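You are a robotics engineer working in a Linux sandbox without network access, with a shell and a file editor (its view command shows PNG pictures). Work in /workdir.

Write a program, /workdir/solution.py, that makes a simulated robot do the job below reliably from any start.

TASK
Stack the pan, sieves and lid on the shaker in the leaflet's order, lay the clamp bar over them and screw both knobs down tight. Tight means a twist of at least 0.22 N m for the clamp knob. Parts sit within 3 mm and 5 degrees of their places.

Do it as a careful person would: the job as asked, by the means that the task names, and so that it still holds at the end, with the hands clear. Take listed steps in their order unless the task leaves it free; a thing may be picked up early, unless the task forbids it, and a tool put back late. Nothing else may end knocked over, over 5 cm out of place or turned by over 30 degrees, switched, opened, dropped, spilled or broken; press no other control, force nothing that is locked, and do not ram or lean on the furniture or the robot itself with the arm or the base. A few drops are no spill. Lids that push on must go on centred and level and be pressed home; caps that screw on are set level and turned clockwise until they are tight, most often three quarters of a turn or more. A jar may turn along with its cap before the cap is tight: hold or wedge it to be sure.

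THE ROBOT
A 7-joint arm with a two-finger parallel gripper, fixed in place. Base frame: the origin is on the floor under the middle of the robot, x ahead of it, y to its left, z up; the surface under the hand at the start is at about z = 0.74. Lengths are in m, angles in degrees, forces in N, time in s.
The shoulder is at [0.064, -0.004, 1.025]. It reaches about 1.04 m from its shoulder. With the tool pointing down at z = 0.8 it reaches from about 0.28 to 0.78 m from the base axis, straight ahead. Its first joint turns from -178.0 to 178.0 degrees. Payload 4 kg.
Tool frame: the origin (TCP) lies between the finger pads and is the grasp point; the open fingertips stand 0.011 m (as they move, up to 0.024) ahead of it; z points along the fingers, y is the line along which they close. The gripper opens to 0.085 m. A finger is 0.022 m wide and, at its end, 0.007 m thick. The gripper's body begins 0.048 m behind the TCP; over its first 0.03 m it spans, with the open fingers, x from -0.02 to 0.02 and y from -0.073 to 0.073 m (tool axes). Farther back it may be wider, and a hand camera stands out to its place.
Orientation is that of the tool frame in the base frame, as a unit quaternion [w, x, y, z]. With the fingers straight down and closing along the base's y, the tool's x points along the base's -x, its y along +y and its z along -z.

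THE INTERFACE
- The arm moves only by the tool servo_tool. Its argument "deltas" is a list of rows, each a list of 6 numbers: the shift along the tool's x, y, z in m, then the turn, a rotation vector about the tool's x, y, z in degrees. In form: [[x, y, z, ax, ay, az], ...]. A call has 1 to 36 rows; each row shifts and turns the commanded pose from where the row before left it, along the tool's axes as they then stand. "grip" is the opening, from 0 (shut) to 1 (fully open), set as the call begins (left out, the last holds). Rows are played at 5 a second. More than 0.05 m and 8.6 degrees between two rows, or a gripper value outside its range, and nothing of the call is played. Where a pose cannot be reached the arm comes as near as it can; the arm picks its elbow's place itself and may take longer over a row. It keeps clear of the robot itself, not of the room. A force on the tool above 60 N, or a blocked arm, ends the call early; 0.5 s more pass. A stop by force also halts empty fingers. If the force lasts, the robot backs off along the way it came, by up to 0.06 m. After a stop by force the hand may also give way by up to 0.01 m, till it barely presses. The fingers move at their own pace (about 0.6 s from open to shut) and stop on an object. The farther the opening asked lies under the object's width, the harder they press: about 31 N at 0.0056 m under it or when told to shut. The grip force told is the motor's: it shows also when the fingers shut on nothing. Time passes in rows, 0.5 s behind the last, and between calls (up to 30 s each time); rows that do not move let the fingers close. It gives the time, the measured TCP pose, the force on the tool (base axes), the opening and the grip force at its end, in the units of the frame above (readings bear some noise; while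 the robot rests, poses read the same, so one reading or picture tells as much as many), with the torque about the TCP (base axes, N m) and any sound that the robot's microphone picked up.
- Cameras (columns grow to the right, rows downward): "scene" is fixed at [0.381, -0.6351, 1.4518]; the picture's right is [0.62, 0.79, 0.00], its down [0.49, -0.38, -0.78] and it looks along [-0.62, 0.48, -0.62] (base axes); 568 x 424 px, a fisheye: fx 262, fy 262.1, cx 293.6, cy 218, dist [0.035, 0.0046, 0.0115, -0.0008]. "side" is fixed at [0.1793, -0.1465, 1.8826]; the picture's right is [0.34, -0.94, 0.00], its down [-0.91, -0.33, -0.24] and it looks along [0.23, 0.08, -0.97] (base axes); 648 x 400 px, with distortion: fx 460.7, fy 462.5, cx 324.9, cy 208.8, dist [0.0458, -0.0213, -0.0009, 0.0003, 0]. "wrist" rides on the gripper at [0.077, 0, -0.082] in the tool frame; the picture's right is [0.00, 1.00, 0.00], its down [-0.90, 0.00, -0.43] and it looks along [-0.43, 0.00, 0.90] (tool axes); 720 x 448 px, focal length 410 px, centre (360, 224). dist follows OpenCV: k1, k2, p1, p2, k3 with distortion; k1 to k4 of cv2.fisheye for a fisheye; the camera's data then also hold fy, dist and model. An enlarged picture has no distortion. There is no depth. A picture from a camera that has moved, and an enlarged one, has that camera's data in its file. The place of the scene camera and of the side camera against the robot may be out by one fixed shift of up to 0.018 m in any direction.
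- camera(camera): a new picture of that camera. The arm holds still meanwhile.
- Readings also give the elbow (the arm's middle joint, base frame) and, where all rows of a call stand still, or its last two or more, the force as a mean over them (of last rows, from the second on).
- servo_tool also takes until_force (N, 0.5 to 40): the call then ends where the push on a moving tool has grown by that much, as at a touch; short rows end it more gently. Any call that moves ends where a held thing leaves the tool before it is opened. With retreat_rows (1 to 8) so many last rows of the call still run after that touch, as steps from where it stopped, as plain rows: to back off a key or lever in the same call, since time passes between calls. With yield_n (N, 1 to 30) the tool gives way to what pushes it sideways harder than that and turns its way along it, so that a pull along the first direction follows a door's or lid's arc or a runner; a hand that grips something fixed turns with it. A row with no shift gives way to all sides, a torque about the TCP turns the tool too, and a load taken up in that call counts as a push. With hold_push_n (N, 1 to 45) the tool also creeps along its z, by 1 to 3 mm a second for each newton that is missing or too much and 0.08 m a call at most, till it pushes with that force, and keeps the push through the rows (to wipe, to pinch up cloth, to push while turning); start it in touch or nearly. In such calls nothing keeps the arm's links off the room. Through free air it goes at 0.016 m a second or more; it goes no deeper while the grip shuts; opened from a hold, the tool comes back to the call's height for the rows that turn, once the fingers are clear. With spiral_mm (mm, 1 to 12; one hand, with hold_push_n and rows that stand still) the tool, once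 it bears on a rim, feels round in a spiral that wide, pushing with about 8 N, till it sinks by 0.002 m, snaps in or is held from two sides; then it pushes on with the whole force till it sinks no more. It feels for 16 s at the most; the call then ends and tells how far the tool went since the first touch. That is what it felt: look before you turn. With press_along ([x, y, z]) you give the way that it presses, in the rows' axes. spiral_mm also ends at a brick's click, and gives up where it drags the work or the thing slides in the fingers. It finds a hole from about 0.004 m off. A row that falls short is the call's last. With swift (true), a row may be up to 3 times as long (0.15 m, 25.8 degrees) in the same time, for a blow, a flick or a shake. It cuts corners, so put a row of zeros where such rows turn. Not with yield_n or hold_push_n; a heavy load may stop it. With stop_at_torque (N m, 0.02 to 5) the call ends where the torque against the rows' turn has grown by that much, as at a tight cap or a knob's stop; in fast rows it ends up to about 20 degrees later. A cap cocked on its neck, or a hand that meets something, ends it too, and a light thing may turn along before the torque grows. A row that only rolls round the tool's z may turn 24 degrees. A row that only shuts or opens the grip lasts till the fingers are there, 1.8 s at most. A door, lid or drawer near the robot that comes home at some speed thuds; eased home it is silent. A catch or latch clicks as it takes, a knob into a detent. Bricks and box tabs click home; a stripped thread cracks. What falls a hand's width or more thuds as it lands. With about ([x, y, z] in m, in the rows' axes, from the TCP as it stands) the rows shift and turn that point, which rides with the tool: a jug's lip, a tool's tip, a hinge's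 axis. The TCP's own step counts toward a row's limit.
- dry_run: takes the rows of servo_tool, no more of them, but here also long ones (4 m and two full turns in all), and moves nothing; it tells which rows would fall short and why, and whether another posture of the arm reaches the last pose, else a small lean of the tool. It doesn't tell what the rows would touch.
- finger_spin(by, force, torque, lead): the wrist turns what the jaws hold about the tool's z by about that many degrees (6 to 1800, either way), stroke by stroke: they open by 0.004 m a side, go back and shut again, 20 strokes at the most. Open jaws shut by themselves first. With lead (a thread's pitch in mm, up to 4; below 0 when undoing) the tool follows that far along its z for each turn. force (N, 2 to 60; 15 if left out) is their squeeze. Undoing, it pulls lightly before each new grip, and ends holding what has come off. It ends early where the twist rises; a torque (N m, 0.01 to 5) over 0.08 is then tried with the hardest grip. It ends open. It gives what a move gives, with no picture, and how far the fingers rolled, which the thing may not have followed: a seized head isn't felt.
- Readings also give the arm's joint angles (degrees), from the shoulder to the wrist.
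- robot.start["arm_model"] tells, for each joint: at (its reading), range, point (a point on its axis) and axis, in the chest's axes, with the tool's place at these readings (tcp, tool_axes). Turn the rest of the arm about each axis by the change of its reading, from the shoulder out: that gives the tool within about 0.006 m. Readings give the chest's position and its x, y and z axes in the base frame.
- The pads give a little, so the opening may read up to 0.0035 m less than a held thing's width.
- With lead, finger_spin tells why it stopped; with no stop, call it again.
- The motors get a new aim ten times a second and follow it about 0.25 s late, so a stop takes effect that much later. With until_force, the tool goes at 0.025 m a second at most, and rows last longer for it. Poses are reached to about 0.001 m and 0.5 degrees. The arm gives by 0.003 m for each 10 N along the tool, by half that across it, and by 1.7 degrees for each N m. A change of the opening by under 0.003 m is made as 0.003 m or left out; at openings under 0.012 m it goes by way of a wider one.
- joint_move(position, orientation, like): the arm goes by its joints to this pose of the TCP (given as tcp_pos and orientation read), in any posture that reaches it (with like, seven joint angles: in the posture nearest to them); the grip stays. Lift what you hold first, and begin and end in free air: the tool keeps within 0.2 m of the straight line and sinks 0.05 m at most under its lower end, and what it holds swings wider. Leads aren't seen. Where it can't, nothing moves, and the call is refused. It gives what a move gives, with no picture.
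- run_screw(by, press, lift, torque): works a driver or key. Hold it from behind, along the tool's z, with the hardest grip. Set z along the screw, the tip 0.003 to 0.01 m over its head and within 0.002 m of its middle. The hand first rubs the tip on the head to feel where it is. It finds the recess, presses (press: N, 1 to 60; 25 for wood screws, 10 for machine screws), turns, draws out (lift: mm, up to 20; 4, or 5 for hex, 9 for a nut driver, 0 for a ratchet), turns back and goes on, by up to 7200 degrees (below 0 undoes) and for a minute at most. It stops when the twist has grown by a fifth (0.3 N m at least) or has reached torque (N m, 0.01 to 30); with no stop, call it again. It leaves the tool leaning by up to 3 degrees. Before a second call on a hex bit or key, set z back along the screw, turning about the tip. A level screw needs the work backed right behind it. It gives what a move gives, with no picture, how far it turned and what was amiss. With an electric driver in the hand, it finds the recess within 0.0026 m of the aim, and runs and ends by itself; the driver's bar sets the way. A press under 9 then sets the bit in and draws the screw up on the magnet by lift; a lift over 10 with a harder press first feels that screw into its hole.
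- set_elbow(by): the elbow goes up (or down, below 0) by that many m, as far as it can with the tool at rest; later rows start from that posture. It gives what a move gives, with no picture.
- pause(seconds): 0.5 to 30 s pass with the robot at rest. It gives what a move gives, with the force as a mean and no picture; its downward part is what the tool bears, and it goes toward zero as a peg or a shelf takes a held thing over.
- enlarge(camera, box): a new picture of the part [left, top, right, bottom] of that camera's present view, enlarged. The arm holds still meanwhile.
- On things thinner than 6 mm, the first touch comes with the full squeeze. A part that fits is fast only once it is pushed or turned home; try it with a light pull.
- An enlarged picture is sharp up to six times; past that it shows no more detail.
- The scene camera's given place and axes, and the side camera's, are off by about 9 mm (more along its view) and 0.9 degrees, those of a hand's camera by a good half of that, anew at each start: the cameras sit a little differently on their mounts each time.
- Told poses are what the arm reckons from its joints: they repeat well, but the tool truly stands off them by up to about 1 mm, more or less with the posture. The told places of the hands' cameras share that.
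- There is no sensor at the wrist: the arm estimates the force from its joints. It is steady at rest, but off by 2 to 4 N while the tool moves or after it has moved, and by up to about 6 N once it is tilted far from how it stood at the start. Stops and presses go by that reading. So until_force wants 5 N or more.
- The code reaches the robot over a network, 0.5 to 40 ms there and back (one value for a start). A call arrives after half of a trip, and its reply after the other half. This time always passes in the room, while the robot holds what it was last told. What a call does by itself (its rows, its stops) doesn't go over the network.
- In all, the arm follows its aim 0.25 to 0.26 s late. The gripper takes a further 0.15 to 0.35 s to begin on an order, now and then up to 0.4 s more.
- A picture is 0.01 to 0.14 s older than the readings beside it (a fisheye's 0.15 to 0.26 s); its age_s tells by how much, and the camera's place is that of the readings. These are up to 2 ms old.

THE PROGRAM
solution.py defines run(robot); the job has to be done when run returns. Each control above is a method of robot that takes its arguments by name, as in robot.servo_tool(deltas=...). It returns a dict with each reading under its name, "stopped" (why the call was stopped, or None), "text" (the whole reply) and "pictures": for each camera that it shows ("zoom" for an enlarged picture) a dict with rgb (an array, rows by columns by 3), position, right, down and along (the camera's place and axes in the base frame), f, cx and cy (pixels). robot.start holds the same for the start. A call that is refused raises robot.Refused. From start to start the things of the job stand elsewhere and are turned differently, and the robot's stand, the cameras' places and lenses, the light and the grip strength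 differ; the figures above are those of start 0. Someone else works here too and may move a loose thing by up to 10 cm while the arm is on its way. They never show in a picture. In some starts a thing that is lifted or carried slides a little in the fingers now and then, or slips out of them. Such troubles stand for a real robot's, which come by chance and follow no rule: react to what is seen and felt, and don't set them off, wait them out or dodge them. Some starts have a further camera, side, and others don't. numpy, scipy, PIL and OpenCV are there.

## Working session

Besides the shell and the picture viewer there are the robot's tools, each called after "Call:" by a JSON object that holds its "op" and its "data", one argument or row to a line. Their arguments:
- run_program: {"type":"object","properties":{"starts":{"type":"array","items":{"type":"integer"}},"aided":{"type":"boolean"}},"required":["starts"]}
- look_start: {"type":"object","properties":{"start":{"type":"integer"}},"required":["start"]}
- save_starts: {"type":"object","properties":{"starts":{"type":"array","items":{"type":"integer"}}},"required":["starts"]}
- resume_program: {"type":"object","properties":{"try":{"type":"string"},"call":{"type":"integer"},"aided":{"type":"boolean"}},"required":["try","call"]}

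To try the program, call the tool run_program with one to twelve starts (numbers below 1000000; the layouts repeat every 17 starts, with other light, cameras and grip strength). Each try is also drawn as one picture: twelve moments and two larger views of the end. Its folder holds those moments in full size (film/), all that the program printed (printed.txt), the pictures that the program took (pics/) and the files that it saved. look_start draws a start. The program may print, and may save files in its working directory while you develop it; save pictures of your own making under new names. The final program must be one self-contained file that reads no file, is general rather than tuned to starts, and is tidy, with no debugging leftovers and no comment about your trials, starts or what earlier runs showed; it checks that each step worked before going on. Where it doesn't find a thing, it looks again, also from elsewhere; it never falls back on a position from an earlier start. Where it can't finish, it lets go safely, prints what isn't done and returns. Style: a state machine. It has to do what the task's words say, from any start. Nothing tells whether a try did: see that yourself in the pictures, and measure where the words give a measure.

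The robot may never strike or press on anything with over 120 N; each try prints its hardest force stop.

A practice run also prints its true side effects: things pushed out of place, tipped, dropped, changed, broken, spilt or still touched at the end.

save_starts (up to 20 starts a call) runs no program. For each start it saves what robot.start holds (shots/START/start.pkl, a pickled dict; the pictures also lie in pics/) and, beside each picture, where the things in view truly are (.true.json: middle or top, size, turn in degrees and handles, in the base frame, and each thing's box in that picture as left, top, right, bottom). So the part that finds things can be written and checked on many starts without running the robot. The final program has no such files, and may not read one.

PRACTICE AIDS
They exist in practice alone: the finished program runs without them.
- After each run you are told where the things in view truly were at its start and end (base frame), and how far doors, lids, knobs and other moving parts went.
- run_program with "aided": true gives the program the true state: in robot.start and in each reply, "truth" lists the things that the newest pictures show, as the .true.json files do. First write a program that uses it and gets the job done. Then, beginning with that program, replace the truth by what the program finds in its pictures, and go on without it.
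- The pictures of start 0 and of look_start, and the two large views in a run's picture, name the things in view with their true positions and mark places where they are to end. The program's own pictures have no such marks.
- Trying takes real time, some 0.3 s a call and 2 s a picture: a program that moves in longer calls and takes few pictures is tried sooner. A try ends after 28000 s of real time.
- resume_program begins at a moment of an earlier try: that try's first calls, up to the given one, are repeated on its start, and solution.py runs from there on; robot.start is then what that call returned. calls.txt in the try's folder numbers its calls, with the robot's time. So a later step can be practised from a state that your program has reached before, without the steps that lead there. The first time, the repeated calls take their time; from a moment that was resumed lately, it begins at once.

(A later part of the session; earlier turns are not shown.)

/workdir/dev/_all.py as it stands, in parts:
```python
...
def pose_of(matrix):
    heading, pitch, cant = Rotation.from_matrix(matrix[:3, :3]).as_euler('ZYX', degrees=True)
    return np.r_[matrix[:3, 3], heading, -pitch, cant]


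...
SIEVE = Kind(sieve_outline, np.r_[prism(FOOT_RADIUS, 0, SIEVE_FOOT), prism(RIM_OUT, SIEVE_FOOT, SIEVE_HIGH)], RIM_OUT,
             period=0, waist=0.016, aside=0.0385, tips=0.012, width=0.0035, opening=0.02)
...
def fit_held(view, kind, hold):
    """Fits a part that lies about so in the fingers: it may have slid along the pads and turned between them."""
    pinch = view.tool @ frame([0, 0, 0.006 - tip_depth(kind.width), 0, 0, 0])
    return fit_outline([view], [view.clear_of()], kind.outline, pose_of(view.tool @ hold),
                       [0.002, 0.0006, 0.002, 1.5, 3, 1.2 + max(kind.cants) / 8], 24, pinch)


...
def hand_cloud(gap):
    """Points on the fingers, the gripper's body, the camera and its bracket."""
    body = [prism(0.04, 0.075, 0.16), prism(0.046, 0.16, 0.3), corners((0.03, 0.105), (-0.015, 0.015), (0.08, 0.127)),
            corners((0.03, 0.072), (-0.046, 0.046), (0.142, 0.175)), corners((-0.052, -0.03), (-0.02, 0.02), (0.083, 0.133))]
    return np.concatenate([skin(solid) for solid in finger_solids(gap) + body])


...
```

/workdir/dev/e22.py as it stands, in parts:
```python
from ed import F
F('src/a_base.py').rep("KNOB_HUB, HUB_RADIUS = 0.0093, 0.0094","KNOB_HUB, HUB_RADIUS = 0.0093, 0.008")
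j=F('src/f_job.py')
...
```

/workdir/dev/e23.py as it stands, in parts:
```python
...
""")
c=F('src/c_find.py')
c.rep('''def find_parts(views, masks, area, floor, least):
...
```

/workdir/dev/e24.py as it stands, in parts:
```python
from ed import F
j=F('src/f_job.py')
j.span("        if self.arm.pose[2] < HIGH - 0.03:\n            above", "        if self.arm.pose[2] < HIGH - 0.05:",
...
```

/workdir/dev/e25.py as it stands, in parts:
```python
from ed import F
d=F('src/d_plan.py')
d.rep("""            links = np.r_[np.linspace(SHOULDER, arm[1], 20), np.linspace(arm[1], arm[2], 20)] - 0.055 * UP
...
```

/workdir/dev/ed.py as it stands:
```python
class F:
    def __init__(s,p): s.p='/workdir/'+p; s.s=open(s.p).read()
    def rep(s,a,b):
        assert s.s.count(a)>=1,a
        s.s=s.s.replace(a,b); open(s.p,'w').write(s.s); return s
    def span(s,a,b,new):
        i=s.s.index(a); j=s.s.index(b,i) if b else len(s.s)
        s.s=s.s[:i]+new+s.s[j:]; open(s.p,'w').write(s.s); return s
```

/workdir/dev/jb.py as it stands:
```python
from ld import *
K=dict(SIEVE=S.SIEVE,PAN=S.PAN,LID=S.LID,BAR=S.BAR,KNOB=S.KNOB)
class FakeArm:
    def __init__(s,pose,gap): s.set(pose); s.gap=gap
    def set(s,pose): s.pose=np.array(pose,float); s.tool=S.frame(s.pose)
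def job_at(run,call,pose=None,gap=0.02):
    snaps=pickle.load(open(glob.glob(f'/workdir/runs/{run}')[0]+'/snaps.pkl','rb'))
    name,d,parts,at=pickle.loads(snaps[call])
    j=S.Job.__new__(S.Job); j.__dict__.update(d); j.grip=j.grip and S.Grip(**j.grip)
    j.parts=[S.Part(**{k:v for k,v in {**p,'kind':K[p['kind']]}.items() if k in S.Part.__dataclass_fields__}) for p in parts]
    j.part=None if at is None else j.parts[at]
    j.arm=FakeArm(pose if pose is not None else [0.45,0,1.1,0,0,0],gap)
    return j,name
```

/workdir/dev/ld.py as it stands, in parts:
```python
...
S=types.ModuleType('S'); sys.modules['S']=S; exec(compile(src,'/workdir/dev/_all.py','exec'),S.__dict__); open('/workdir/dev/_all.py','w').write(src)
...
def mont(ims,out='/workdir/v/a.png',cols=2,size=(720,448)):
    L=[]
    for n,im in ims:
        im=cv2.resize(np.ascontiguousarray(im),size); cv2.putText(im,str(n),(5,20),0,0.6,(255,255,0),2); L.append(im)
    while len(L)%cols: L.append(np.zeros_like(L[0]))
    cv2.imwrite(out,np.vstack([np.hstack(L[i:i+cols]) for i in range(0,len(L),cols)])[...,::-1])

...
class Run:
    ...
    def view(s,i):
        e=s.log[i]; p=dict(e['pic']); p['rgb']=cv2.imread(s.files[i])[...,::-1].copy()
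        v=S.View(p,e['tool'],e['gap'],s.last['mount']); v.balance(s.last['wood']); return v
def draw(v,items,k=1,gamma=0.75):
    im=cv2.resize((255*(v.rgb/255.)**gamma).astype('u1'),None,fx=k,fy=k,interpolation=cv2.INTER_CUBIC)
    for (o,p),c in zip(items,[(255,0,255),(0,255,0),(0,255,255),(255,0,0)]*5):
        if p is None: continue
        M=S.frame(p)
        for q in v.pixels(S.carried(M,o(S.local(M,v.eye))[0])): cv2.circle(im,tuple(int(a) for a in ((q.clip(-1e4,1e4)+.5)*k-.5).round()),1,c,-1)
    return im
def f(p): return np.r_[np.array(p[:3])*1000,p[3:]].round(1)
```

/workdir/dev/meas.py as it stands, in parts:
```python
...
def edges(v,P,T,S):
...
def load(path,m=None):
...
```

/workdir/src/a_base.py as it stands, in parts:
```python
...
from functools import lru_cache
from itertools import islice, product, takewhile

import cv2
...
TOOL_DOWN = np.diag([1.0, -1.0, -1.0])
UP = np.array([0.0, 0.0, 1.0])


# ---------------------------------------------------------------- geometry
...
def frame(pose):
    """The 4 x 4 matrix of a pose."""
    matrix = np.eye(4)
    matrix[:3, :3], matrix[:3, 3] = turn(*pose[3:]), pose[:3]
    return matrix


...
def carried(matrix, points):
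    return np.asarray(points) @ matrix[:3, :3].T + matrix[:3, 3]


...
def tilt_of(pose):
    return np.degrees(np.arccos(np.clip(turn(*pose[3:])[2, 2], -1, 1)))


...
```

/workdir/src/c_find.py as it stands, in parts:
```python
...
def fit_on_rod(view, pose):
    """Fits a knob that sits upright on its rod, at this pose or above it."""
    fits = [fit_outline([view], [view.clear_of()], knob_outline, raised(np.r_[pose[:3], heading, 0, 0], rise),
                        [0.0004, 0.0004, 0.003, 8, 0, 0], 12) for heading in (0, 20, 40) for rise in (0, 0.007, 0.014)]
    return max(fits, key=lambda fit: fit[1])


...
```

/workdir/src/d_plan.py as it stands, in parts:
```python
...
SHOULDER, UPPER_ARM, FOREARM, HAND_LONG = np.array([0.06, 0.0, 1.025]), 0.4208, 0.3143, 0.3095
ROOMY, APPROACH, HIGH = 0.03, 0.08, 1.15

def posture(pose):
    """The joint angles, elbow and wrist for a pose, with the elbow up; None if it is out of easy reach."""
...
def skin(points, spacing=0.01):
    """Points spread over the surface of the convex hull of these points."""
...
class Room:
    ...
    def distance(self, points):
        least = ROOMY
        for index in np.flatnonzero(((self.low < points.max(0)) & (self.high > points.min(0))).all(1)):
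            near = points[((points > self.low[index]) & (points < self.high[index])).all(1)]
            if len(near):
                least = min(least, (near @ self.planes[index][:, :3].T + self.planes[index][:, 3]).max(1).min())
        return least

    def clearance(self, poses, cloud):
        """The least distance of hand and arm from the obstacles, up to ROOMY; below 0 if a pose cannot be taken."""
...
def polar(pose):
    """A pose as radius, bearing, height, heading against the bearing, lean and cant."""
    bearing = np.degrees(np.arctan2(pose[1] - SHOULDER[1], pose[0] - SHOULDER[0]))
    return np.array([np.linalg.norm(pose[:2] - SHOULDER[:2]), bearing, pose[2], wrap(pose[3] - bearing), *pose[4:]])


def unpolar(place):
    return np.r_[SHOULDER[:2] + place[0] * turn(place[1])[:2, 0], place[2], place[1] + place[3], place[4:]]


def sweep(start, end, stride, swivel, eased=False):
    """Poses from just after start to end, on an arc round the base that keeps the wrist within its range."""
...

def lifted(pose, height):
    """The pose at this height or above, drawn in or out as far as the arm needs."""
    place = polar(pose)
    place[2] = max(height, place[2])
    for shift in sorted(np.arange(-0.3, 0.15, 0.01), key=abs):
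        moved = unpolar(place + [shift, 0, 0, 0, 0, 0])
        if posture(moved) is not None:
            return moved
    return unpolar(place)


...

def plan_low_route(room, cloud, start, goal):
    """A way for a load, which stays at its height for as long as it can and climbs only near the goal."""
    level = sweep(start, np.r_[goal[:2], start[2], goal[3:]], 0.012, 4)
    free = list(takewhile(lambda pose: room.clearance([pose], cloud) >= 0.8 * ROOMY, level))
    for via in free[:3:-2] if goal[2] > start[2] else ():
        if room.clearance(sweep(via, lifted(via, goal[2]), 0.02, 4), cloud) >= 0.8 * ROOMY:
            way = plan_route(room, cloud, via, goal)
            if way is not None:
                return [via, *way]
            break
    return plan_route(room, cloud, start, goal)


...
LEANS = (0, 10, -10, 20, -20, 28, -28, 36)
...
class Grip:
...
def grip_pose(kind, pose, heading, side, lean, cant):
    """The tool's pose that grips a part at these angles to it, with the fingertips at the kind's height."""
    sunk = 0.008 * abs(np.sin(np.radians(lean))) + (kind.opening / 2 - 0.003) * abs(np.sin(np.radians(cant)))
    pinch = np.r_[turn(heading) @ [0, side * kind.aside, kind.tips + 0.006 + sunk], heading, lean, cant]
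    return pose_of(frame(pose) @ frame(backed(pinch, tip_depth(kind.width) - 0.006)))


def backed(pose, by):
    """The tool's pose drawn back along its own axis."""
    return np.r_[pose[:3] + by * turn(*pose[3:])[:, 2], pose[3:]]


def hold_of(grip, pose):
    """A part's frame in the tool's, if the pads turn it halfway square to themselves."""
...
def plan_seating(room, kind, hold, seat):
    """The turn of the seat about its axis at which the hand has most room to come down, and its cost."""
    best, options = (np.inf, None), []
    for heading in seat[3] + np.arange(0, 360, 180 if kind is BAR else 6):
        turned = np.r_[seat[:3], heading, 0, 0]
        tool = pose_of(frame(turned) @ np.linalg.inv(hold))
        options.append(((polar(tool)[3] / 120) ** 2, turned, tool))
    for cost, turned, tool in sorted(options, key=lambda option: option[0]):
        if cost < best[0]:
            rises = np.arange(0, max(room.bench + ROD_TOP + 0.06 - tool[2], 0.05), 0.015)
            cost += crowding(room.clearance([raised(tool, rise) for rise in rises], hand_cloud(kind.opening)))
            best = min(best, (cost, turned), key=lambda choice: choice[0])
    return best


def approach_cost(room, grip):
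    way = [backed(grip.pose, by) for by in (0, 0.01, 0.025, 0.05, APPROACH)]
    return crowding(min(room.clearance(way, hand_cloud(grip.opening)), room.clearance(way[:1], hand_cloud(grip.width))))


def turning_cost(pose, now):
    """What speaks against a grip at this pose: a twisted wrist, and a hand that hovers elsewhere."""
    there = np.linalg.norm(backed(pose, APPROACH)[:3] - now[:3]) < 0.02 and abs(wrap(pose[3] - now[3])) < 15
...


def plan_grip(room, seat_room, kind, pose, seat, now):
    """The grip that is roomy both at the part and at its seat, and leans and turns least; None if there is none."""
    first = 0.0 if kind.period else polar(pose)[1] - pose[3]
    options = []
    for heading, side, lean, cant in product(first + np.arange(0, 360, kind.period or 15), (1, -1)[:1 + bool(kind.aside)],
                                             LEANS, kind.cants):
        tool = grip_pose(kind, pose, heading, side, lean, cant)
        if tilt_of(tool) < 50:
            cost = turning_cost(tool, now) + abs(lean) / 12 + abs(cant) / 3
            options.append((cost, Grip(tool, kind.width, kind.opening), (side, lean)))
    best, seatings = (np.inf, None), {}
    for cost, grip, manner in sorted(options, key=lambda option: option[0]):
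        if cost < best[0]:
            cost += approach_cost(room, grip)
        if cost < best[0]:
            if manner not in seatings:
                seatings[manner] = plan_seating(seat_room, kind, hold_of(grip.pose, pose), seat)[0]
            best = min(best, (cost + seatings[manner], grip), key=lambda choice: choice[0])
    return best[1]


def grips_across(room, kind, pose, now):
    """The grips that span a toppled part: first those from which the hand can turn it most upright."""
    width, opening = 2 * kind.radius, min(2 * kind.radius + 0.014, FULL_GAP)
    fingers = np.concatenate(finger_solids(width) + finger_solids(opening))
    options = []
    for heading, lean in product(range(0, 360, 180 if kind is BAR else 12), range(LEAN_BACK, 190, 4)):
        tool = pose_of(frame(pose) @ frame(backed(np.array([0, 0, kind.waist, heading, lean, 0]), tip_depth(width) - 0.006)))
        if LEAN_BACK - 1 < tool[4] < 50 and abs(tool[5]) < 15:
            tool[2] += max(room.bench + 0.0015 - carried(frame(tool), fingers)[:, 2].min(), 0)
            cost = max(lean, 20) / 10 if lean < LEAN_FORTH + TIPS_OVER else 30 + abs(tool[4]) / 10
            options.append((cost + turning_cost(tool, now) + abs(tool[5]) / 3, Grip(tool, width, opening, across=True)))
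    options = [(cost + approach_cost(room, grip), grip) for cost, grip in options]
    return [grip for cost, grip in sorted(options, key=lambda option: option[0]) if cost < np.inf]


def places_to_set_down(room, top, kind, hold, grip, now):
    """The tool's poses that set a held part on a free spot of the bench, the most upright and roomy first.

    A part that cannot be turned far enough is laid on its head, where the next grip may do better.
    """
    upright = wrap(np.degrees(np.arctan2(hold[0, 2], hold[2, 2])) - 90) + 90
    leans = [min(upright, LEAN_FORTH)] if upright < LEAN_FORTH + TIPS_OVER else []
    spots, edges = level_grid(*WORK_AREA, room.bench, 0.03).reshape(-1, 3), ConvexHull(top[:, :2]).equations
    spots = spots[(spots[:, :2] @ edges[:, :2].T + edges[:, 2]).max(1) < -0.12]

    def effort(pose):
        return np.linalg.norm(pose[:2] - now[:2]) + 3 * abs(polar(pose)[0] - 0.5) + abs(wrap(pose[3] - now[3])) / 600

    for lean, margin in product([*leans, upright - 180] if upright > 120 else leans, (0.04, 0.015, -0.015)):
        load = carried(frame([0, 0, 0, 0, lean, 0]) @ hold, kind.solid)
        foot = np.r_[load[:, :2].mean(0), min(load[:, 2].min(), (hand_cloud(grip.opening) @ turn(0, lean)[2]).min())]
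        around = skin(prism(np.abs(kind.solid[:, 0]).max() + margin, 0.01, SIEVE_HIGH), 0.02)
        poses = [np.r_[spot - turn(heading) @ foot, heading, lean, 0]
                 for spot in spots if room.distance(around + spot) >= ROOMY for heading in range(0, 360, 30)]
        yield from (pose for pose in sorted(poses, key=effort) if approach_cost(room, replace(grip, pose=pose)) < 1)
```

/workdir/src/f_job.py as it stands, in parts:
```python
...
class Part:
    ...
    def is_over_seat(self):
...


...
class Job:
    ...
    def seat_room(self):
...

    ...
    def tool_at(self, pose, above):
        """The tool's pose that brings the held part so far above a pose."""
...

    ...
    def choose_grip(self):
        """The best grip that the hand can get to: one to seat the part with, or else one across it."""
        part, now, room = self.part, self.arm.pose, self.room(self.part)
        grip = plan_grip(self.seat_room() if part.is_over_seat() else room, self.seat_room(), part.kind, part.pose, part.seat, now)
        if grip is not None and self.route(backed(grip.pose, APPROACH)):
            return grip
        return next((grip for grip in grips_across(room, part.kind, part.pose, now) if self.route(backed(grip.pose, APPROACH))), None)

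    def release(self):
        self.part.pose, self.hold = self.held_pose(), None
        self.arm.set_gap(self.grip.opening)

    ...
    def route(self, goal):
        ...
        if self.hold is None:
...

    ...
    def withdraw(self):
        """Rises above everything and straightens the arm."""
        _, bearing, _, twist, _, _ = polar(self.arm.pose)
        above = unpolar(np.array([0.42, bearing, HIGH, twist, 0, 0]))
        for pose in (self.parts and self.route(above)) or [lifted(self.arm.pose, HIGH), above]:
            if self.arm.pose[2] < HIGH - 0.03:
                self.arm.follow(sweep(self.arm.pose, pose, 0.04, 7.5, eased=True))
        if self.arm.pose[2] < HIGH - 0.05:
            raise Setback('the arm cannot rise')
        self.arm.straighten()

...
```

```bash
cd /workdir/dev; python3 --version; nproc; cat > e60.py <<'E'
from ed import F
d=F('src/d_plan.py')
d.span('def lifted(pose, height):','def plan_low_route','''def lifted(pose, height, reach=np.inf):
    """The pose at this height or above and within this reach, drawn in or out as far as the arm needs."""
    place = polar(pose)
    place[0], place[2] = min(reach, place[0]), max(height, place[2])
    for shift in sorted(np.arange(-0.3, 0.15, 0.01), key=abs):
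        moved = unpolar(place + [shift, 0, 0, 0, 0, 0])
        if posture(moved) is not None:
            return moved
    return unpolar(place)


def plan_route(room, cloud, start, goal):
    """The lowest way up, across and down that is as roomy as its ends allow; None if there is none."""
    ends = [max(room.clearance([pose], cloud), 0.0) for pose in (start, goal)]
    best = -np.inf, None
    for reach, height in product((np.inf, EASY_REACH), room.bench + np.arange(0.09, 0.46, 0.03)):
        way = [start, lifted(start, height, reach), lifted(goal, height, reach), goal]
        legs = [room.clearance(sweep(a, b, 0.012, 4), cloud) for a, b in zip(way, way[1:])]
        spare = min(legs[0] - 0.5 * ends[0], legs[1] - 0.8 * ROOMY, legs[2] - 0.5 * ends[1])
        if min(legs) > 0.002 and spare > best[0]:
            best = spare, way[1:]
        if best[0] >= 0:
            break
    return best[1]


''')
d.rep("ROOMY, APPROACH, HIGH = 0.03, 0.08, 1.15","ROOMY, APPROACH, HIGH, EASY_REACH = 0.03, 0.08, 1.15, 0.56")
d.span('def plan_grip(','def grips_across','''def grips_to_seat(room, seat_room, kind, pose, seat, now):
    """The grips that are roomy both at the part and at its seat: first those that lean and turn least."""
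    first = 0.0 if kind.period else polar(pose)[1] - pose[3]
    options = []
    for heading, side, lean, cant in product(first + np.arange(0, 360, kind.period or 15), (1, -1)[:1 + bool(kind.aside)],
                                             LEANS, kind.cants):
        tool = grip_pose(kind, pose, heading, side, lean, cant)
        if tilt_of(tool) < 50:
            cost = turning_cost(tool, now) + abs(lean) / 12 + abs(cant) / 3
            options.append((cost, Grip(tool, kind.width, kind.opening), (side, lean)))
    checked, seatings = [], {}
    for cost, grip, manner in sorted(options, key=FIRST):
        while checked and checked[0][0] <= cost:
            yield checked.pop(0)[1]
        cost += approach_cost(room, grip)
        if cost < np.inf:
            if manner not in seatings:
                seatings[manner] = plan_seating(seat_room, kind, hold_of(grip.pose, pose), seat)[0]
            checked = sorted([*checked, (cost + seatings[manner], grip)], key=FIRST)
    yield from (grip for cost, grip in checked if cost < np.inf)


''')
d.rep("key=lambda option: option[0]","key=FIRST").rep("key=lambda choice: choice[0]","key=FIRST")
d.rep("""    spots = spots[(spots[:, :2] @ edges[:, :2].T + edges[:, 2]).max(1) < -0.12]
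""","""    inside = (spots[:, :2] @ edges[:, :2].T + edges[:, 2]).max(1) < -0.12
    spots = spots[inside & (np.linalg.norm(spots[:, :2] - SHOULDER[:2], axis=1) < EASY_REACH + 0.12)]
""")
a=F('src/a_base.py')
a.rep("from itertools import islice, product, takewhile\n","from itertools import chain, islice, product, takewhile\nfrom operator import itemgetter\n")
a.rep("UP = np.array([0.0, 0.0, 1.0])\n","UP = np.array([0.0, 0.0, 1.0])\nFIRST, SECOND = itemgetter(0), itemgetter(1)\n")
F('src/c_find.py').rep("key=lambda fit: fit[1]","key=SECOND")
d.rep("    return [grip for cost, grip in sorted(options, key=FIRST) if cost < np.inf]","    yield from (grip for cost, grip in sorted(options, key=FIRST) if cost < np.inf)")
j=F('src/f_job.py')
j.span("        grip = plan_grip(self.seat_room()","    def release",'''        seat_room = self.seat_room()
        direct = grips_to_seat(seat_room if part.is_over_seat() else room, seat_room, part.kind, part.pose, part.seat, now)
        grips = chain(islice(direct, 12), islice(grips_across(room, part.kind, part.pose, now), 24))
        return next((grip for grip in grips if self.route(backed(grip.pose, APPROACH))), None)

''')
E
python3 e60.py
cat > t51.py <<'E'
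from jb import *
import multiprocessing as mp
runs=[r.split('/')[-2] for r in sorted(glob.glob('/workdir/runs/016_*/snaps.pkl')+glob.glob('/workdir/runs/025_*/snaps.pkl'))]
def one(seed):
    rng=np.random.default_rng(seed); run=runs[seed%len(runs)]
    snaps=pickle.load(open(f'/workdir/runs/{run}/snaps.pkl','rb'))
    calls=[c for c,s in snaps.items() if pickle.loads(s)[0]=='CHOOSE']
    j,_=job_at(run,calls[rng.integers(len(calls))])
    if getattr(j,'top',None) is None: j.top=None
    j.part=next((p for p in j.parts if not p.placed),None)
    if j.part is None or j.part.pose is None: return None
    p=j.part; j.hold=None
    j.arm.set([*p.seat[:2],1.05,S.polar(p.seat)[1]+rng.uniform(-90,90),0,0])
    g=j.choose_grip()
    if g is None: return seed,run,p.name,'nogrip0',f(p.pose)
    j.arm.set(S.backed(g.pose,S.APPROACH)); j.arm.gap=g.opening
    room=j.room(p); p0=p.pose.copy()
    for _ in range(100):
        a=rng.uniform(0,6.283); p.pose=p0+np.r_[rng.uniform(0.05,0.1)*np.array([np.cos(a),np.sin(a)]),0,0,0,0]
        if room.distance(S.carried(S.frame(p.pose),S.skin(p.kind.solid)))>0.008: break
    t=time.time(); g=j.choose_grip(); t=time.time()-t
    info=(seed,run,p.name,f(p.pose)[[0,1,3]],round(S.polar(p.pose)[0],3),round(t,1))
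    if g is None: return (*info,'nogrip')
    if g.across: return (*info,'across')
    j.grip=g; j.hold=S.hold_of(g.pose,p.pose); j.arm.set(S.backed(g.pose,S.APPROACH)); j.arm.gap=g.width
    seat=S.plan_seating(j.seat_room(),p.kind,j.hold,p.seat)[1]
    if seat is None: return (*info,'noseat')
    if j.route(j.tool_at(seat,p.entry+0.02)) is None: return (*info,'nocarry',f(g.pose),f(j.tool_at(seat,p.entry+0.02)))
    return (*info,'ok')
if __name__=='__main__':
    R=[r for r in mp.Pool().map(one,range(int(sys.argv[1]),int(sys.argv[2])),1) if r]
    for r in R:
        if r[-1] is not 'ok' and not (isinstance(r[-1],str) and r[-1]=='ok'): print(*r)
    print(len(R),'max t',max(r[5] for r in R if len(r)>6))
E
export OMP_NUM_THREADS=1; time python3 t51.py 0 300 2>&1 | tail -40
```

```text
Python 3.13.15
2
/workdir/dev/t51.py:33: SyntaxWarning: "is not" with 'str' literal. Did you mean "!="?
  if r[-1] is not 'ok' and not (isinstance(r[-1],str) and r[-1]=='ok'): print(*r)
multiprocessing.pool.RemoteTraceback: 
"""
Traceback (most recent call last):
  File "/workdir/dev/t51.py", line 8, in one
    j,_=job_at(run,calls[rng.integers(len(calls))])
        ~~~~~~^^^^^^^^^^^^^^^^^^^^^^^^^^^^^^^^^^^^^
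  File "/workdir/dev/jb.py", line 9, in job_at
    j=S.Job.__new__(S.Job); j.__dict__.update(d); j.grip=j.grip and S.Grip(**j.grip)
                                                         ^^^^^^^^^^^^^^^^^^^^^^^^^^^
ValueError: The truth value of an array with more than one element is ambiguous. Use a.any() or a.all()
"""

The above exception was the direct cause of the following exception:

Traceback (most recent call last):
  File "/workdir/dev/t51.py", line 31, in <module>
    R=[r for r in mp.Pool().map(one,range(int(sys.argv[1]),int(sys.argv[2])),1) if r]
                  ~~~~~~~~~~~~~^^^^^^^^^^^^^^^^^^^^^^^^^^^^^^^^^^^^^^^^^^^^^^^^
ValueError: The truth value of an array with more than one element is ambiguous. Use a.any() or a.all()
real	1m10.450s
user	2m16.167s
sys	0m0.259s
```

```bash
cd /workdir/dev; sed -i 's/j.grip=j.grip and S.Grip(\*\*j.grip)/j.grip=S.Grip(**j.grip) if isinstance(j.grip,dict) else None/' jb.py; sed -i "s/if r\[-1\] is not 'ok' and not/if not/" t51.py
export OMP_NUM_THREADS=1; time python3 t51.py 0 500 2>&1 | tail -40
```

```text
multiprocessing.pool.RemoteTraceback: 
"""
Traceback (most recent call last):
  File "/workdir/dev/t51.py", line 8, in one
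    j,_=job_at(run,calls[rng.integers(len(calls))])
        ~~~~~~^^^^^^^^^^^^^^^^^^^^^^^^^^^^^^^^^^^^^
  File "/workdir/dev/jb.py", line 10, in job_at
    j.parts=[S.Part(**{k:v for k,v in {**p,'kind':K[p['kind']]}.items() if k in S.Part.__dataclass_fields__}) for p in parts]
             ~~~~~~^^^^^^^^^^^^^^^^^^^^^^^^^^^^^^^^^^^^^^^^^^^^^^^^^^^^^^^^^^^^^^^^^^^^^^^^^^^^^^^^^^^^^^^^^^
TypeError: Part.__init__() missing 1 required positional argument: 'colour'
"""

The above exception was the direct cause of the following exception:

Traceback (most recent call last):
  File "/workdir/dev/t51.py", line 31, in <module>
    R=[r for r in mp.Pool().map(one,range(int(sys.argv[1]),int(sys.argv[2])),1) if r]
                  ~~~~~~~~~~~~~^^^^^^^^^^^^^^^^^^^^^^^^^^^^^^^^^^^^^^^^^^^^^^^^
TypeError: Part.__init__() missing 1 required positional argument: 'colour'
real	1m24.468s
user	2m44.992s
sys	0m0.241s
```

```bash
cd /workdir/dev; sed -i "s/for k,v in {\*\*p,/for k,v in {'colour':S.GREY,**p,/" jb.py
export OMP_NUM_THREADS=1; time python3 t51.py 0 500 2>&1 | tail -40
```

```text
107 016_start115 purple sieve [134.4  27.8   0. ] 0.079 1.0 across
119 025_start127 blue sieve [ 724.5 -462.1    6. ] 0.809 1.6 nocarry [ 686.6 -452.7  778.2   85.2  -20.     0. ] [566.9  28.3 897.2 -34.7 -20.    0. ]
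217 025_start125 bar [ 649.5 -190.    91.6] 0.619 0.6 nogrip
219 025_start127 blue sieve [ 710.3 -479.1    0. ] 0.808 1.8 nocarry [ 689.1 -446.3  777.7 -156.4  -20.     0. ] [567.3 -27.4 897.2  35.7 -20.   -0. ]
237 025_start125 knob [ 435.9 -169.2   34.1] 0.412 3.5 across
240 016_start102 knob [277.1 -27.2   8.6] 0.219 1.4 across
256 025_start124 red sieve [ 873.4 -440.6    0. ] 0.925 0.6 across
306 016_start114 knob [ 276.3 -138.9   35. ] 0.257 1.3 across
432 025_start120 bar [ 882.4 -131.5   71.6] 0.833 0.1 nogrip
460 max t 3.5
real	3m42.998s
user	7m20.650s
sys	0m0.373s
```

```bash
cd /workdir/dev; cat > t52.py <<'E'
from jb import *
import json
for s in range(17):
    T={}
    for fn in glob.glob(f'/workdir/shots/{s}/pics/*.true.json'):
        d=json.load(open(fn)); d=d if isinstance(d,list) else d.get('things',d)
        for t in d: T[t['name'],tuple(t.get('centre',t.get('top')))]=t
    row=[]
    for (n,c),t in T.items():
        r=np.hypot(c[0]-0.06,c[1])
        if any(k in n for k in ('bar','knob','lid','pan','sieve')) and (r>0.64 or r<0.33 or 'bar' in n): row.append(f"{n.split()[-1][:5]}({c[0]:.2f},{c[1]:.2f})r{r:.2f}"+(f"h{t.get('turn',t.get('yaw'))}" if 'bar' in n else ''))
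    print(s,*row)
E
python3 t52.py; ls /workdir/shots/0/pics; head -c 700 /workdir/shots/0/pics/*side.true.json
```

```text
0 sieve(0.29,0.16)r0.28 sieve(0.27,-0.24)r0.32 sieve(0.26,0.01)r0.20 bar(0.66,-0.22)r0.64h159.0 knob(0.27,-0.10)r0.23
1 sieve(0.36,0.13)r0.33 sieve(0.61,-0.34)r0.65 bar(0.82,-0.19)r0.78h-108.0 knob(0.32,0.00)r0.26 knob(0.70,0.10)r0.65
2 sieve(0.28,0.24)r0.32 sieve(0.24,0.09)r0.20 bar(0.57,-0.24)r0.57h96.0
3 sieve(0.71,0.22)r0.69 sieve(0.45,-0.55)r0.67 sieve(0.88,-0.23)r0.85 sieve(0.70,-0.02)r0.64 bar(0.65,-0.28)r0.65h-109.0 knob(0.55,-0.47)r0.68
4 bar(0.74,-0.14)r0.70h-138.0 knob(0.35,-0.01)r0.29
5 pan(0.72,0.11)r0.67 sieve(0.73,0.24)r0.71 sieve(0.50,-0.48)r0.65 sieve(0.75,-0.04)r0.69 sieve(0.80,-0.44)r0.86 bar(0.79,-0.23)r0.76h-92.0
6 sieve(0.76,-0.17)r0.72 sieve(0.71,0.23)r0.68 sieve(0.45,-0.57)r0.69 sieve(0.57,-0.45)r0.68 lid(0.69,-0.31)r0.70 bar(0.66,-0.11)r0.61h-88.0
7 sieve(0.57,-0.44)r0.68 sieve(0.29,-0.10)r0.25 bar(0.65,-0.24)r0.64h86.0
8 sieve(0.67,-0.39)r0.72 sieve(0.76,-0.15)r0.72 bar(0.65,-0.19)r0.62h91.0
9 sieve(0.31,0.15)r0.30 sieve(0.31,-0.61)r0.66 sieve(0.52,-0.58)r0.74 bar(0.65,-0.21)r0.63h10.0 knob(0.54,-0.46)r0.67 knob(0.29,0.02)r0.23
10 sieve(0.72,-0.05)r0.66 sieve(0.61,0.39)r0.68 sieve(0.72,-0.45)r0.80 lid(0.58,-0.44)r0.68 bar(0.73,-0.21)r0.70h43.0
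11 sieve(0.74,-0.13)r0.69 sieve(0.76,-0.26)r0.75 sieve(0.36,0.08)r0.31 bar(0.60,-0.31)r0.62h-78.0
12 sieve(0.23,-0.08)r0.19 sieve(0.29,0.17)r0.29 sieve(0.34,0.05)r0.28 bar(0.57,-0.51)r0.71h-170.0 knob(0.26,-0.23)r0.31
13 sieve(0.22,0.03)r0.16 sieve(0.28,-0.20)r0.30 sieve(0.31,0.15)r0.30 sieve(0.56,-0.43)r0.66 bar(0.57,-0.24)r0.56h-86.0 knob(0.18,-0.17)r0.21
14 sieve(0.67,-0.27)r0.67 sieve(0.26,0.09)r0.21 bar(0.60,-0.03)r0.54h-137.0 knob(0.24,0.21)r0.28
15 sieve(0.34,0.05)r0.29 sieve(0.78,-0.20)r0.75 bar(0.74,-0.01)r0.68h-180.0
16 sieve(0.76,-0.24)r0.74 sieve(0.75,-0.38)r0.79 sieve(0.33,0.02)r0.27 bar(0.70,-0.06)r0.64h66.0 knob(0.32,-0.19)r0.32 knob(0.30,-0.12)r0.27
000_scene.json
000_scene.png
000_scene.true.json
000_side.json
000_side.png
000_side.true.json
000_wrist.json
000_wrist.png
000_wrist.true.json
{"time_s": 0.0, "things": [{"name": "catch pan", "centre": [0.474, 0.138, 0.752], "size": [0.081, 0.081, 0.025], "yaw": -76.0, "tilt": 0, "foot_top_z": [0.74, 0.765], "box": [241, 157, 275, 189]}, {"name": "purple sieve", "centre": [0.291, 0.157, 0.752], "size": [0.081, 0.081, 0.025], "yaw": 165.0, "tilt": 0, "foot_top_z": [0.74, 0.765], "box": [204, 221, 240, 255]}, {"name": "blue sieve", "centre": [0.427, -0.28, 0.752], "size": [0.081, 0.081, 0.025], "yaw": -178.0, "tilt": 0, "foot_top_z": [0.74, 0.765], "box": [394, 231, 429, 265]}, {"name": "green sieve", "centre": [0.524, 0.349, 0.752], "size": [0.081, 0.081, 0.025], "yaw": 147.0, "tilt": 0, "foot_top_z": [0.74, 0.765], "box": [172, 112
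```

```bash
cd /workdir/dev; cat > t53.py <<'E'
from jb import *
# all observed moves of loose parts by the other worker
for d in sorted(glob.glob('/workdir/runs/01[2-9]_*/log.pkl')+glob.glob('/workdir/runs/025_*/log.pkl')):
    try: L=pickle.load(open(d,'rb'))
    except Exception: continue
    if not L or not isinstance(L[0],dict): continue
    last={}
    for e in L:
        for t in e.get('truth') or []:
            n=t['name']; c=np.array(t.get('centre',t.get('top')))
            if n in last and 0.012<np.linalg.norm(c-last[n][0]) and abs(c[2]-last[n][0][2])<0.002 and c[2]<0.76 and 'knob' not in n and e['state'] in('LOCATE','SURVEY','READ'):
                others=[(np.linalg.norm(np.array(u.get('centre',u.get('top')))[:2]-c[:2]).round(3),u['name'][-10:]) for u in e['truth'] if u is not t]
                print(d.split('/')[-2],n,last[n][0][:2],c[:2],'d',np.linalg.norm(c-last[n][0]).round(3),'r',np.hypot(c[0]-.06,c[1]).round(2),'turn',last[n][1],t.get('turn'),min(others,default=None),e['state'],e['part'])
            last[n]=c,t.get('turn')
E
python3 t53.py
```

```text
012_start2 red sieve [ 0.46  -0.426] [ 0.523 -0.503] d 0.099 r 0.68 turn None None (np.float64(0.144), 'sieve lid') LOCATE red sieve
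013_start2 blue sieve [ 0.557 -0.031] [ 0.558 -0.017] d 0.014 r 0.5 turn None None (np.float64(0.187), 'rple sieve') LOCATE blue sieve
014_start101 yellow sieve [ 0.367 -0.412] [ 0.437 -0.449] d 0.079 r 0.59 turn None None (np.float64(0.178), 'sieve lid') LOCATE yellow sieve
014_start105 catch pan [0.436 0.082] [0.507 0.051] d 0.077 r 0.45 turn None None (np.float64(0.094), 'clamp knob') LOCATE pan
014_start106 orange sieve [0.537 0.249] [0.587 0.262] d 0.052 r 0.59 turn None None (np.float64(0.252), 'leaflet') LOCATE orange sieve
014_start106 orange sieve [0.587 0.262] [0.609 0.221] d 0.047 r 0.59 turn None None (np.float64(0.226), 'leaflet') LOCATE orange sieve
015_start109 orange sieve [0.502 0.313] [0.464 0.276] d 0.053 r 0.49 turn None None (np.float64(0.154), 'clamp knob') LOCATE orange sieve
016_start107 catch pan [0.725 0.11 ] [0.739 0.083] d 0.03 r 0.68 turn None None (np.float64(0.118), 'ange sieve') LOCATE pan
016_start113 orange sieve [0.473 0.137] [0.469 0.044] d 0.093 r 0.41 turn None None (np.float64(0.118), 'hite sieve') LOCATE orange sieve
016_start115 orange sieve [0.365 0.262] [0.343 0.213] d 0.054 r 0.35 turn None None (np.float64(0.118), 'hite sieve') LOCATE orange sieve
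016_start116 clamp bar [ 0.6   -0.025] [ 0.698 -0.026] d 0.098 r 0.64 turn None None (np.float64(0.143), 'clamp knob') LOCATE bar
019_start110 catch pan [0.685 0.105] [0.55  0.459] d 0.379 r 0.67 turn None None (np.float64(0.151), 'reen sieve') LOCATE pan
019_start110 catch pan [0.556 0.446] [0.549 0.459] d 0.015 r 0.67 turn None None (np.float64(0.151), 'reen sieve') LOCATE green sieve
019_start110 green sieve [0.44  0.355] [0.434 0.522] d 0.167 r 0.64 turn None None (np.float64(0.131), 'catch pan') LOCATE pan
019_start110 catch pan [0.549 0.459] [0.61  0.459] d 0.061 r 0.72 turn None None (np.float64(0.16), 'ange sieve') LOCATE white sieve
019_start110 white sieve [0.477 0.236] [ 0.55  -0.562] d 0.801 r 0.75 turn None None (np.float64(0.159), 'sieve lid') LOCATE pan
019_start110 sieve lid [ 0.523 -0.405] [ 0.821 -0.35 ] d 0.303 r 0.84 turn None None (np.float64(0.154), 'blue sieve') LOCATE pan
019_start115 catch pan [0.525 0.371] [0.311 0.431] d 0.222 r 0.5 turn None None (np.float64(0.163), 'hite sieve') LOCATE pan
019_start115 green sieve [0.314 0.154] [0.49 0.37] d 0.279 r 0.57 turn None None (np.float64(0.165), 'ange sieve') LOCATE pan
019_start115 white sieve [0.246 0.281] [0.492 0.527] d 0.348 r 0.68 turn None None (np.float64(0.157), 'reen sieve') LOCATE pan
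019_start115 sieve lid [ 0.389 -0.449] [ 0.37  -0.471] d 0.029 r 0.56 turn None None (np.float64(0.162), 'llow sieve') LOCATE pan
025_start121 green sieve [0.532 0.259] [0.521 0.183] d 0.077 r 0.5 turn None None (np.float64(0.132), 'clamp knob') LOCATE green sieve
025_start126 blue sieve [ 0.432 -0.468] [ 0.346 -0.487] d 0.088 r 0.56 turn None None (np.float64(0.11), 'llow sieve') LOCATE blue sieve
025_start127 blue sieve [ 0.672 -0.388] [ 0.739 -0.42 ] d 0.074 r 0.8 turn None None (np.float64(0.217), 'sieve lid') LOCATE blue sieve
025_start127 blue sieve [ 0.739 -0.42 ] [ 0.701 -0.411] d 0.039 r 0.76 turn None None (np.float64(0.178), 'sieve lid') LOCATE blue sieve
```

```bash
cd /workdir/dev; cat > t54.py <<'E'
from jb import *
j,name=job_at('025_start127',71,[0.6731,-0.3494,0.857,-2.1,-0.1,-0.2])
p=j.part; p.pose[:2]=0.7103,-0.4791; p.pose[3]=0
g=S.Grip(np.array([.6891,-.4463,.7777,-156.4,-20,0]),.0035,.02)
j.grip=g; j.hold=S.hold_of(g.pose,p.pose); start=S.backed(g.pose,S.APPROACH)
goal=np.array([.5673,-.0274,.8972,35.7,-20,0])
cloud=np.r_[S.hand_cloud(0.004),S.carried(j.hold,S.skin(p.kind.solid))]; room=j.room(p)
print(S.polar(start),S.polar(goal),S.posture(start)[0],S.posture(goal)[0])
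for reach in (np.inf,0.56):
  for h in 0.74+np.arange(0.09,0.46,0.03):
    way=[start,S.lifted(start,h,reach),S.lifted(goal,h,reach),goal]
    print(reach,round(h,2),[round(room.clearance(S.sweep(a,b,0.012,4),cloud),3) for a,b in zip(way,way[1:])],[sum(S.posture(q) is None for q in S.sweep(a,b,0.012,4)) for a,b in zip(way,way[1:])],S.polar(way[1])[0].round(2),S.polar(way[2])[0].round(2))
E
python3 t54.py
```

```text
[   0.7576  -37.1261    0.8529 -119.2739  -20.        0.    ] [  0.508   -3.0916   0.8972  38.7916 -20.       0.    ] [ -44.5793   71.0691    0.       22.1792  -18.8322   79.6202 -109.5619] [ 3.3157 46.6837  0.     66.8795 10.6216 83.6324 29.6028]
inf 0.83 [0.03, -1.0, np.float64(0.02)] [0, 20, 0] 0.76 0.51
inf 0.86 [0.03, -1.0, np.float64(0.02)] [0, 21, 0] 0.76 0.51
inf 0.89 [0.03, -1.0, np.float64(0.02)] [0, 17, 0] 0.75 0.51
inf 0.92 [0.03, -1.0, np.float64(0.02)] [0, 26, 0] 0.75 0.51
inf 0.95 [0.03, -1.0, np.float64(0.02)] [0, 29, 0] 0.74 0.51
inf 0.98 [0.03, -1.0, np.float64(0.02)] [0, 34, 0] 0.73 0.51
inf 1.01 [0.03, -1.0, np.float64(0.02)] [0, 39, 0] 0.72 0.51
inf 1.04 [0.03, -1.0, np.float64(0.02)] [0, 39, 0] 0.7 0.51
inf 1.07 [0.03, -1.0, np.float64(0.02)] [0, 46, 0] 0.69 0.51
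inf 1.1 [0.03, -1.0, np.float64(0.02)] [0, 45, 0] 0.67 0.49
inf 1.13 [0.03, -1.0, np.float64(0.019)] [0, 44, 0] 0.65 0.45
inf 1.16 [0.03, -1.0, np.float64(0.014)] [0, 43, 0] 0.63 0.39
inf 1.19 [0.03, -1.0, -1.0] [0, 48, 8] 0.61 0.51
0.56 0.83 [0.03, -1.0, np.float64(0.02)] [0, 0, 0] 0.56 0.51
0.56 0.86 [0.03, -1.0, np.float64(0.02)] [0, 0, 0] 0.56 0.51
0.56 0.89 [0.03, -1.0, np.float64(0.02)] [0, 0, 0] 0.56 0.51
0.56 0.92 [0.03, -1.0, np.float64(0.02)] [0, 0, 0] 0.56 0.51
0.56 0.95 [0.03, -1.0, np.float64(0.02)] [0, 0, 0] 0.56 0.51
0.56 0.98 [0.03, -1.0, np.float64(0.02)] [0, 0, 0] 0.56 0.51
0.56 1.01 [0.03, -1.0, np.float64(0.02)] [0, 0, 0] 0.56 0.51
0.56 1.04 [0.03, -1.0, np.float64(0.02)] [0, 8, 0] 0.56 0.51
0.56 1.07 [0.03, -1.0, np.float64(0.02)] [0, 23, 0] 0.56 0.51
0.56 1.1 [0.03, -1.0, np.float64(0.02)] [0, 29, 0] 0.56 0.49
0.56 1.13 [0.03, -1.0, np.float64(0.019)] [0, 32, 0] 0.56 0.45
0.56 1.16 [0.03, -1.0, np.float64(0.014)] [0, 34, 0] 0.56 0.39
0.56 1.19 [0.03, -1.0, -1.0] [0, 42, 8] 0.56 0.51
```

```bash
cd /workdir/dev; cat > e61.py <<'E'
from ed import F
d=F('src/d_plan.py')
d.rep('''def lifted(pose, height, reach=np.inf):
    """The pose at this height or above and within this reach, drawn in or out as far as the arm needs."""
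    place = polar(pose)
    place[0], place[2] = min(reach, place[0]), max(height, place[2])
''','''def lifted(pose, height, leeway=np.inf):
    """The pose at this height or above and so near the easiest reach, drawn in or out as far as the arm needs."""
    place = polar(pose)
    place[0], place[2] = np.clip(place[0], EASY_REACH - leeway, EASY_REACH + leeway), max(height, place[2])
''')
d.rep('''    for reach, height in product((np.inf, EASY_REACH), room.bench + np.arange(0.09, 0.46, 0.03)):
        way = [start, lifted(start, height, reach), lifted(goal, height, reach), goal]
''','''    for leeway, height in product((np.inf, 0.12, 0.0), room.bench + np.arange(0.09, 0.46, 0.03)):
        way = [start, lifted(start, height, leeway), lifted(goal, height, leeway), goal]
''')
d.rep("EASY_REACH = 0.03, 0.08, 1.15, 0.56","EASY_REACH = 0.03, 0.08, 1.15, 0.42").rep("< EASY_REACH + 0.12)]","< 0.68)]")
F('src/f_job.py').rep("unpolar(np.array([0.42, bearing","unpolar(np.array([EASY_REACH, bearing")
E
python3 e61.py; sed -i 's/p.kind.solid)))>0.008/p.kind.solid)))>0.022/' t51.py
export OMP_NUM_THREADS=1; time python3 t51.py 0 1000 2>&1 | tail -40
```

```text
107 016_start115 purple sieve [134.4  27.8   0. ] 0.079 0.6 across
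256 025_start124 red sieve [ 873.4 -440.6    0. ] 0.925 0.5 across
432 025_start120 bar [ 882.4 -131.5   71.6] 0.833 0.1 nogrip
832 025_start120 bar [ 908.5 -191.2   71.6] 0.87 0.1 nogrip
951 016_start119 knob [253.7 -25.4   8.7] 0.195 0.7 across
917 max t 2.2
real	6m18.516s
user	12m29.412s
sys	0m0.464s
```

```bash
cd /workdir; grep -n -B12 -A22 "not seen in the fingers" runs/025_start126/out.txt | cut -c1-200 | sed -n 1,75p
```

```text
327-   #200 servo 4 {'grip': 0.0} t459 [ 548.3 -470.6  776.3  -40.7    0.1   -0.2] g3.6 [ 0.4  0.2 -1.6] [-35  67  28  46 -26  72  15]  
328-   #201 servo 5  t461 [ 547.5 -471.1  791.5  -40.6   -0.     0.1] g3.6 [-0.5 -2.2 -1.4] [-35  66  27  45 -26  74  15]  
329-   #202 servo 7  t463 [ 548.1 -470.4  855.7  -40.7   -0.     0.1] g3.6 [-1.   0.  -1.8] [-36  62  28  40 -25  81  13]  
330-CARRY red sieve
331-   #203 pic 48
332-  held red sieve [ -0.2  38.6 -36.3  40.7   0.1   0.1] -> [ -0.7  38.3 -36.6  40.9   0.4  -0.1] 0.65
333-   #204 servo 11  t466 [ 506.2 -273.8  855.4  -40.6   -0.1    0.2] g3.6 [-0.7  1.5 -1.3] [-14  42  30  87 -23  58  10]  
334-   #205 servo 10  t468 [ 506.9 -274.6 1040.5  -40.7   -0.2   -0.4] g3.6 [ 0.8  0.6 -1.1] [-13  32  34  67 -17  85   4]  
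335-   #206 servo 10  t471 [ 416.  -129.1 1040.3  -41.2   -0.2   -0.4] g3.6 [ 0.7 -0.7 -1.9] [  7  11  34  96  -6  74 -14]  
336-   #207 servo 5  t473 [ 415.3 -128.8  968.6  -40.7   -0.5   -0.1] g3.6 [-1.2  0.  -1.1] [  5  16  32 106 -10  62 -10]  
337-   #208 pic 49
338-  held red sieve [ -0.7  38.3 -36.6  40.9   0.4  -0.1] -> [ -1.   39.5 -31.   41.    1.7  -0.1] 0.42
339:  !! the red sieve is not seen in the fingers
340-RECOVER red sieve
341-   #209 servo 4 {'grip': 0.0} t474 [ 415.4 -128.8  968.7  -40.7   -0.5   -0.1] g3.6 [-1.2  0.  -1.2] [  5  16  32 106 -10  62 -10]  
342-CARRY red sieve
343-   #210 pic 50
344-  held red sieve [ -0.7  38.3 -36.6  40.9   0.4  -0.1] -> [ -0.9  39.6 -31.   41.    1.8  -0.2] 0.4
345:  !! the red sieve is not seen in the fingers
346-RECOVER red sieve
347-   #211 servo 4 {'grip': 0.0} t476 [ 415.4 -128.8  968.7  -40.7   -0.5   -0.1] g3.6 [-1.2  0.  -1.2] [  5  16  32 106 -10  62 -10]  
348-CARRY red sieve
349-   #212 pic 51
350-  held red sieve [ -0.7  38.3 -36.6  40.9   0.4  -0.1] -> [ -1.   39.5 -30.9  41.    1.3  -0. ] 0.4
351:  !! the red sieve is not seen in the fingers
352-RECOVER red sieve
353-   #213 servo 4 {'grip': 0.0} t477 [ 415.4 -128.8  968.7  -40.7   -0.5   -0.1] g3.6 [-1.2  0.  -1.1] [  5  16  32 106 -10  62 -10]  
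354-PUT_BACK red sieve
355-   #214 servo 5  t479 [ 415.4 -128.8 1040.2  -40.7   -0.5   -0.1] g3.6 [ 1.1  1.1 -2.1] [  6  11  33  96  -6  74 -13]  
356-   #215 servo 14  t483 [ 531.7   95.8 1040.9  -30.3   -0.4    0.1] g3.6 [ 1.  0. -2.] [ 27  25  25  77 -11  81 -32]  
357-   #216 servo 11  t485 [531.6  95.7 817.5 -29.8  -0.5  -0. ] g3.6 [-0.5  0.8 -0.5] [ 24  40  21  98 -18  46 -25]  
358-   #217 servo 19 {'until_force': 6} t488 [531.5  96.3 785.7 -29.8  -0.5  -0. ] g3.2 [-1.3  1.7  1. ] [ 24  43  19  99 -20  42 -24]  stopped in row 13: the force on the tool changed by as much as w
359-   #218 servo 4 {'grip': 0.23529411764705882} t490 [531.5  96.3 785.7 -29.8  -0.5  -0. ] g20.1 [-1.2  1.5  0.2] [ 24  43  19  99 -20  42 -24]  
360-   #219 servo 8  t492 [531.5  96.4 865.9 -29.8  -0.5  -0. ] g20.1 [ 0.2  0.7 -0.8] [ 25  35  22  95 -16  53 -27]  
361-CHOOSE red sieve
362-LOCATE red sieve
363-   #220 servo 6  t494 [539.9  92.3 856.3 -15.4   0.4  -0.2] g20.1 [-1.2  0.4 -0.5] [ 22  36  18  94 -13  51 -15]  
364-   #221 pic 52
365-  found red sieve[549.7 129.9   0. ]s0.66d0.24
366-PICK red sieve
367-   #222 servo 5  t497 [539.4  93.  816.  -14.8  -0.3  -0.2] g20.1 [ 0.2  0.6 -0.8] [ 21  40  16  96 -15  46 -13]  
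368-   #223 servo 11 {'until_force': 10} t500 [539.4  93.2 775.4 -15.1   0.1   0.2] g20.1 [-0.7  1.  -0.6] [ 20  44  15  98 -16  40 -12]  
369-   #224 servo 4 {'grip': 0.0} t501 [539.4  93.3 775.4 -15.1   0.1   0.1] g4.1 [-0.6  1.1 -0.6] [ 20  44  15  98 -16  40 -12]  
370-   #225 servo 6  t503 [539.8  92.4 790.7 -15.1   0.1   0.1] g4.1 [ 0.3  0.9 -2.4] [ 20  42  15  97 -16  42 -13]  
371-   #226 servo 7  t505 [539.6  92.7 855.8 -15.6   0.1   0.1] g4.1 [ 0.3  0.  -1.5] [ 22  36  17  94 -13  51 -15]  
372-CARRY red sieve
373-   #227 pic 53
```

```bash
cd /workdir/dev; cat > t55.py <<'E'
from ld import *
R=Run('025_start126'); ims=[]
for i in (48,49):
    v=R.view(i); e=R.log[i]
    p,s=S.fit_held(v,S.SIEVE,e['hold']); ims.append((i,draw(v,[(S.SIEVE.outline,p)])))
    print([ (t['name'],t['centre'],t['tilt']) for t in e['truth'] if 'red' in t['name']], f(S.pose_of(v.tool@e['hold'])), f(p), s)
    for dz in (0,-0.003,-0.006,-0.009):
      for lean in (0,-8,8):
        pinch=S.frame([0,0,-0.018,0,0,0])
        h=pinch@S.frame([0,0,dz,0,lean,0])@np.linalg.inv(pinch)@e['hold']
        p,s=S.fit_held(v,S.SIEVE,h); print(i,dz,lean,f(p),round(s,2))
mont(ims)
E
python3 t55.py
```

```text
[('red sieve', [0.573, -0.441, 0.832], 0)] [ 573.2 -441.   819.4   -0.     0.1    0.2] [ 572.6 -440.8  819.2    0.2    0.5    0.1] 0.6526151390905345
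48 0 0 [ 572.6 -440.8  819.2    0.2    0.5    0.1] 0.65
48 0 -8 [ 572.5 -440.9  819.4    0.2    0.4    0. ] 0.67
48 0 8 [ 572.6 -440.9  819.3    0.2    0.6   -0. ] 0.65
48 -0.003 0 [ 572.6 -440.7  818.8    0.2    0.5    0.1] 0.66
48 -0.003 -8 [ 572.6 -440.8  818.8    0.3    0.6   -0.4] 0.69
48 -0.003 8 [ 572.7 -440.7  819.     0.1    0.8    0.2] 0.66
48 -0.006 0 [ 572.7 -440.7  818.8    0.3    0.8   -0.1] 0.66
48 -0.006 -8 [ 572.5 -440.7  818.7    0.5    0.5   -0.2] 0.68
48 -0.006 8 [ 572.7 -440.7  818.8   -0.     0.8   -0.1] 0.66
48 -0.009 0 [ 572.7 -440.6  818.6    0.3    1.     0.1] 0.64
48 -0.009 -8 [ 572.4 -439.8  818.2    0.8    0.2    1.5] 0.63
48 -0.009 8 [ 572.7 -440.4  818.4   -0.1    1.2    0.4] 0.66
[('red sieve', [0.439, -0.1, 0.933], 4)] [439.5 -99.1 932.    0.2   0.    0.2] [440.1 -98.  937.6   0.3   1.4   0.2] 0.4170726929393431
49 0 0 [440.1 -98.  937.6   0.3   1.4   0.2] 0.42
49 0 -8 [436.2 -94.8 936.1   1.2  -7.3   7.5] 0.37
49 0 8 [ 440.2 -100.4  928.8    1.7    8.8   -8.4] 0.39
49 -0.003 0 [ 437.  -100.6  921.9    0.6   -5.    -1.4] 0.55
49 -0.003 -8 [436.6 -99.5 921.5   0.4  -6.2   2. ] 0.5
49 -0.003 8 [ 438.6 -102.2  921.2    0.9    3.1   -6.5] 0.45
49 -0.006 0 [ 437.8 -100.4  919.6    0.4   -3.    -2.3] 0.73
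49 -0.006 -8 [ 437.7 -100.4  919.7    0.4   -3.    -2.3] 0.76
49 -0.006 8 [ 437.9 -100.2  919.5    0.3   -2.4   -2. ] 0.71
49 -0.009 0 [ 437.9 -100.3  919.6    0.4   -2.8   -2.3] 0.73
49 -0.009 -8 [ 437.9 -100.3  919.6    0.3   -2.7   -2.1] 0.75
49 -0.009 8 [ 437.8 -100.1  919.4    0.2   -2.4   -1.8] 0.69
```

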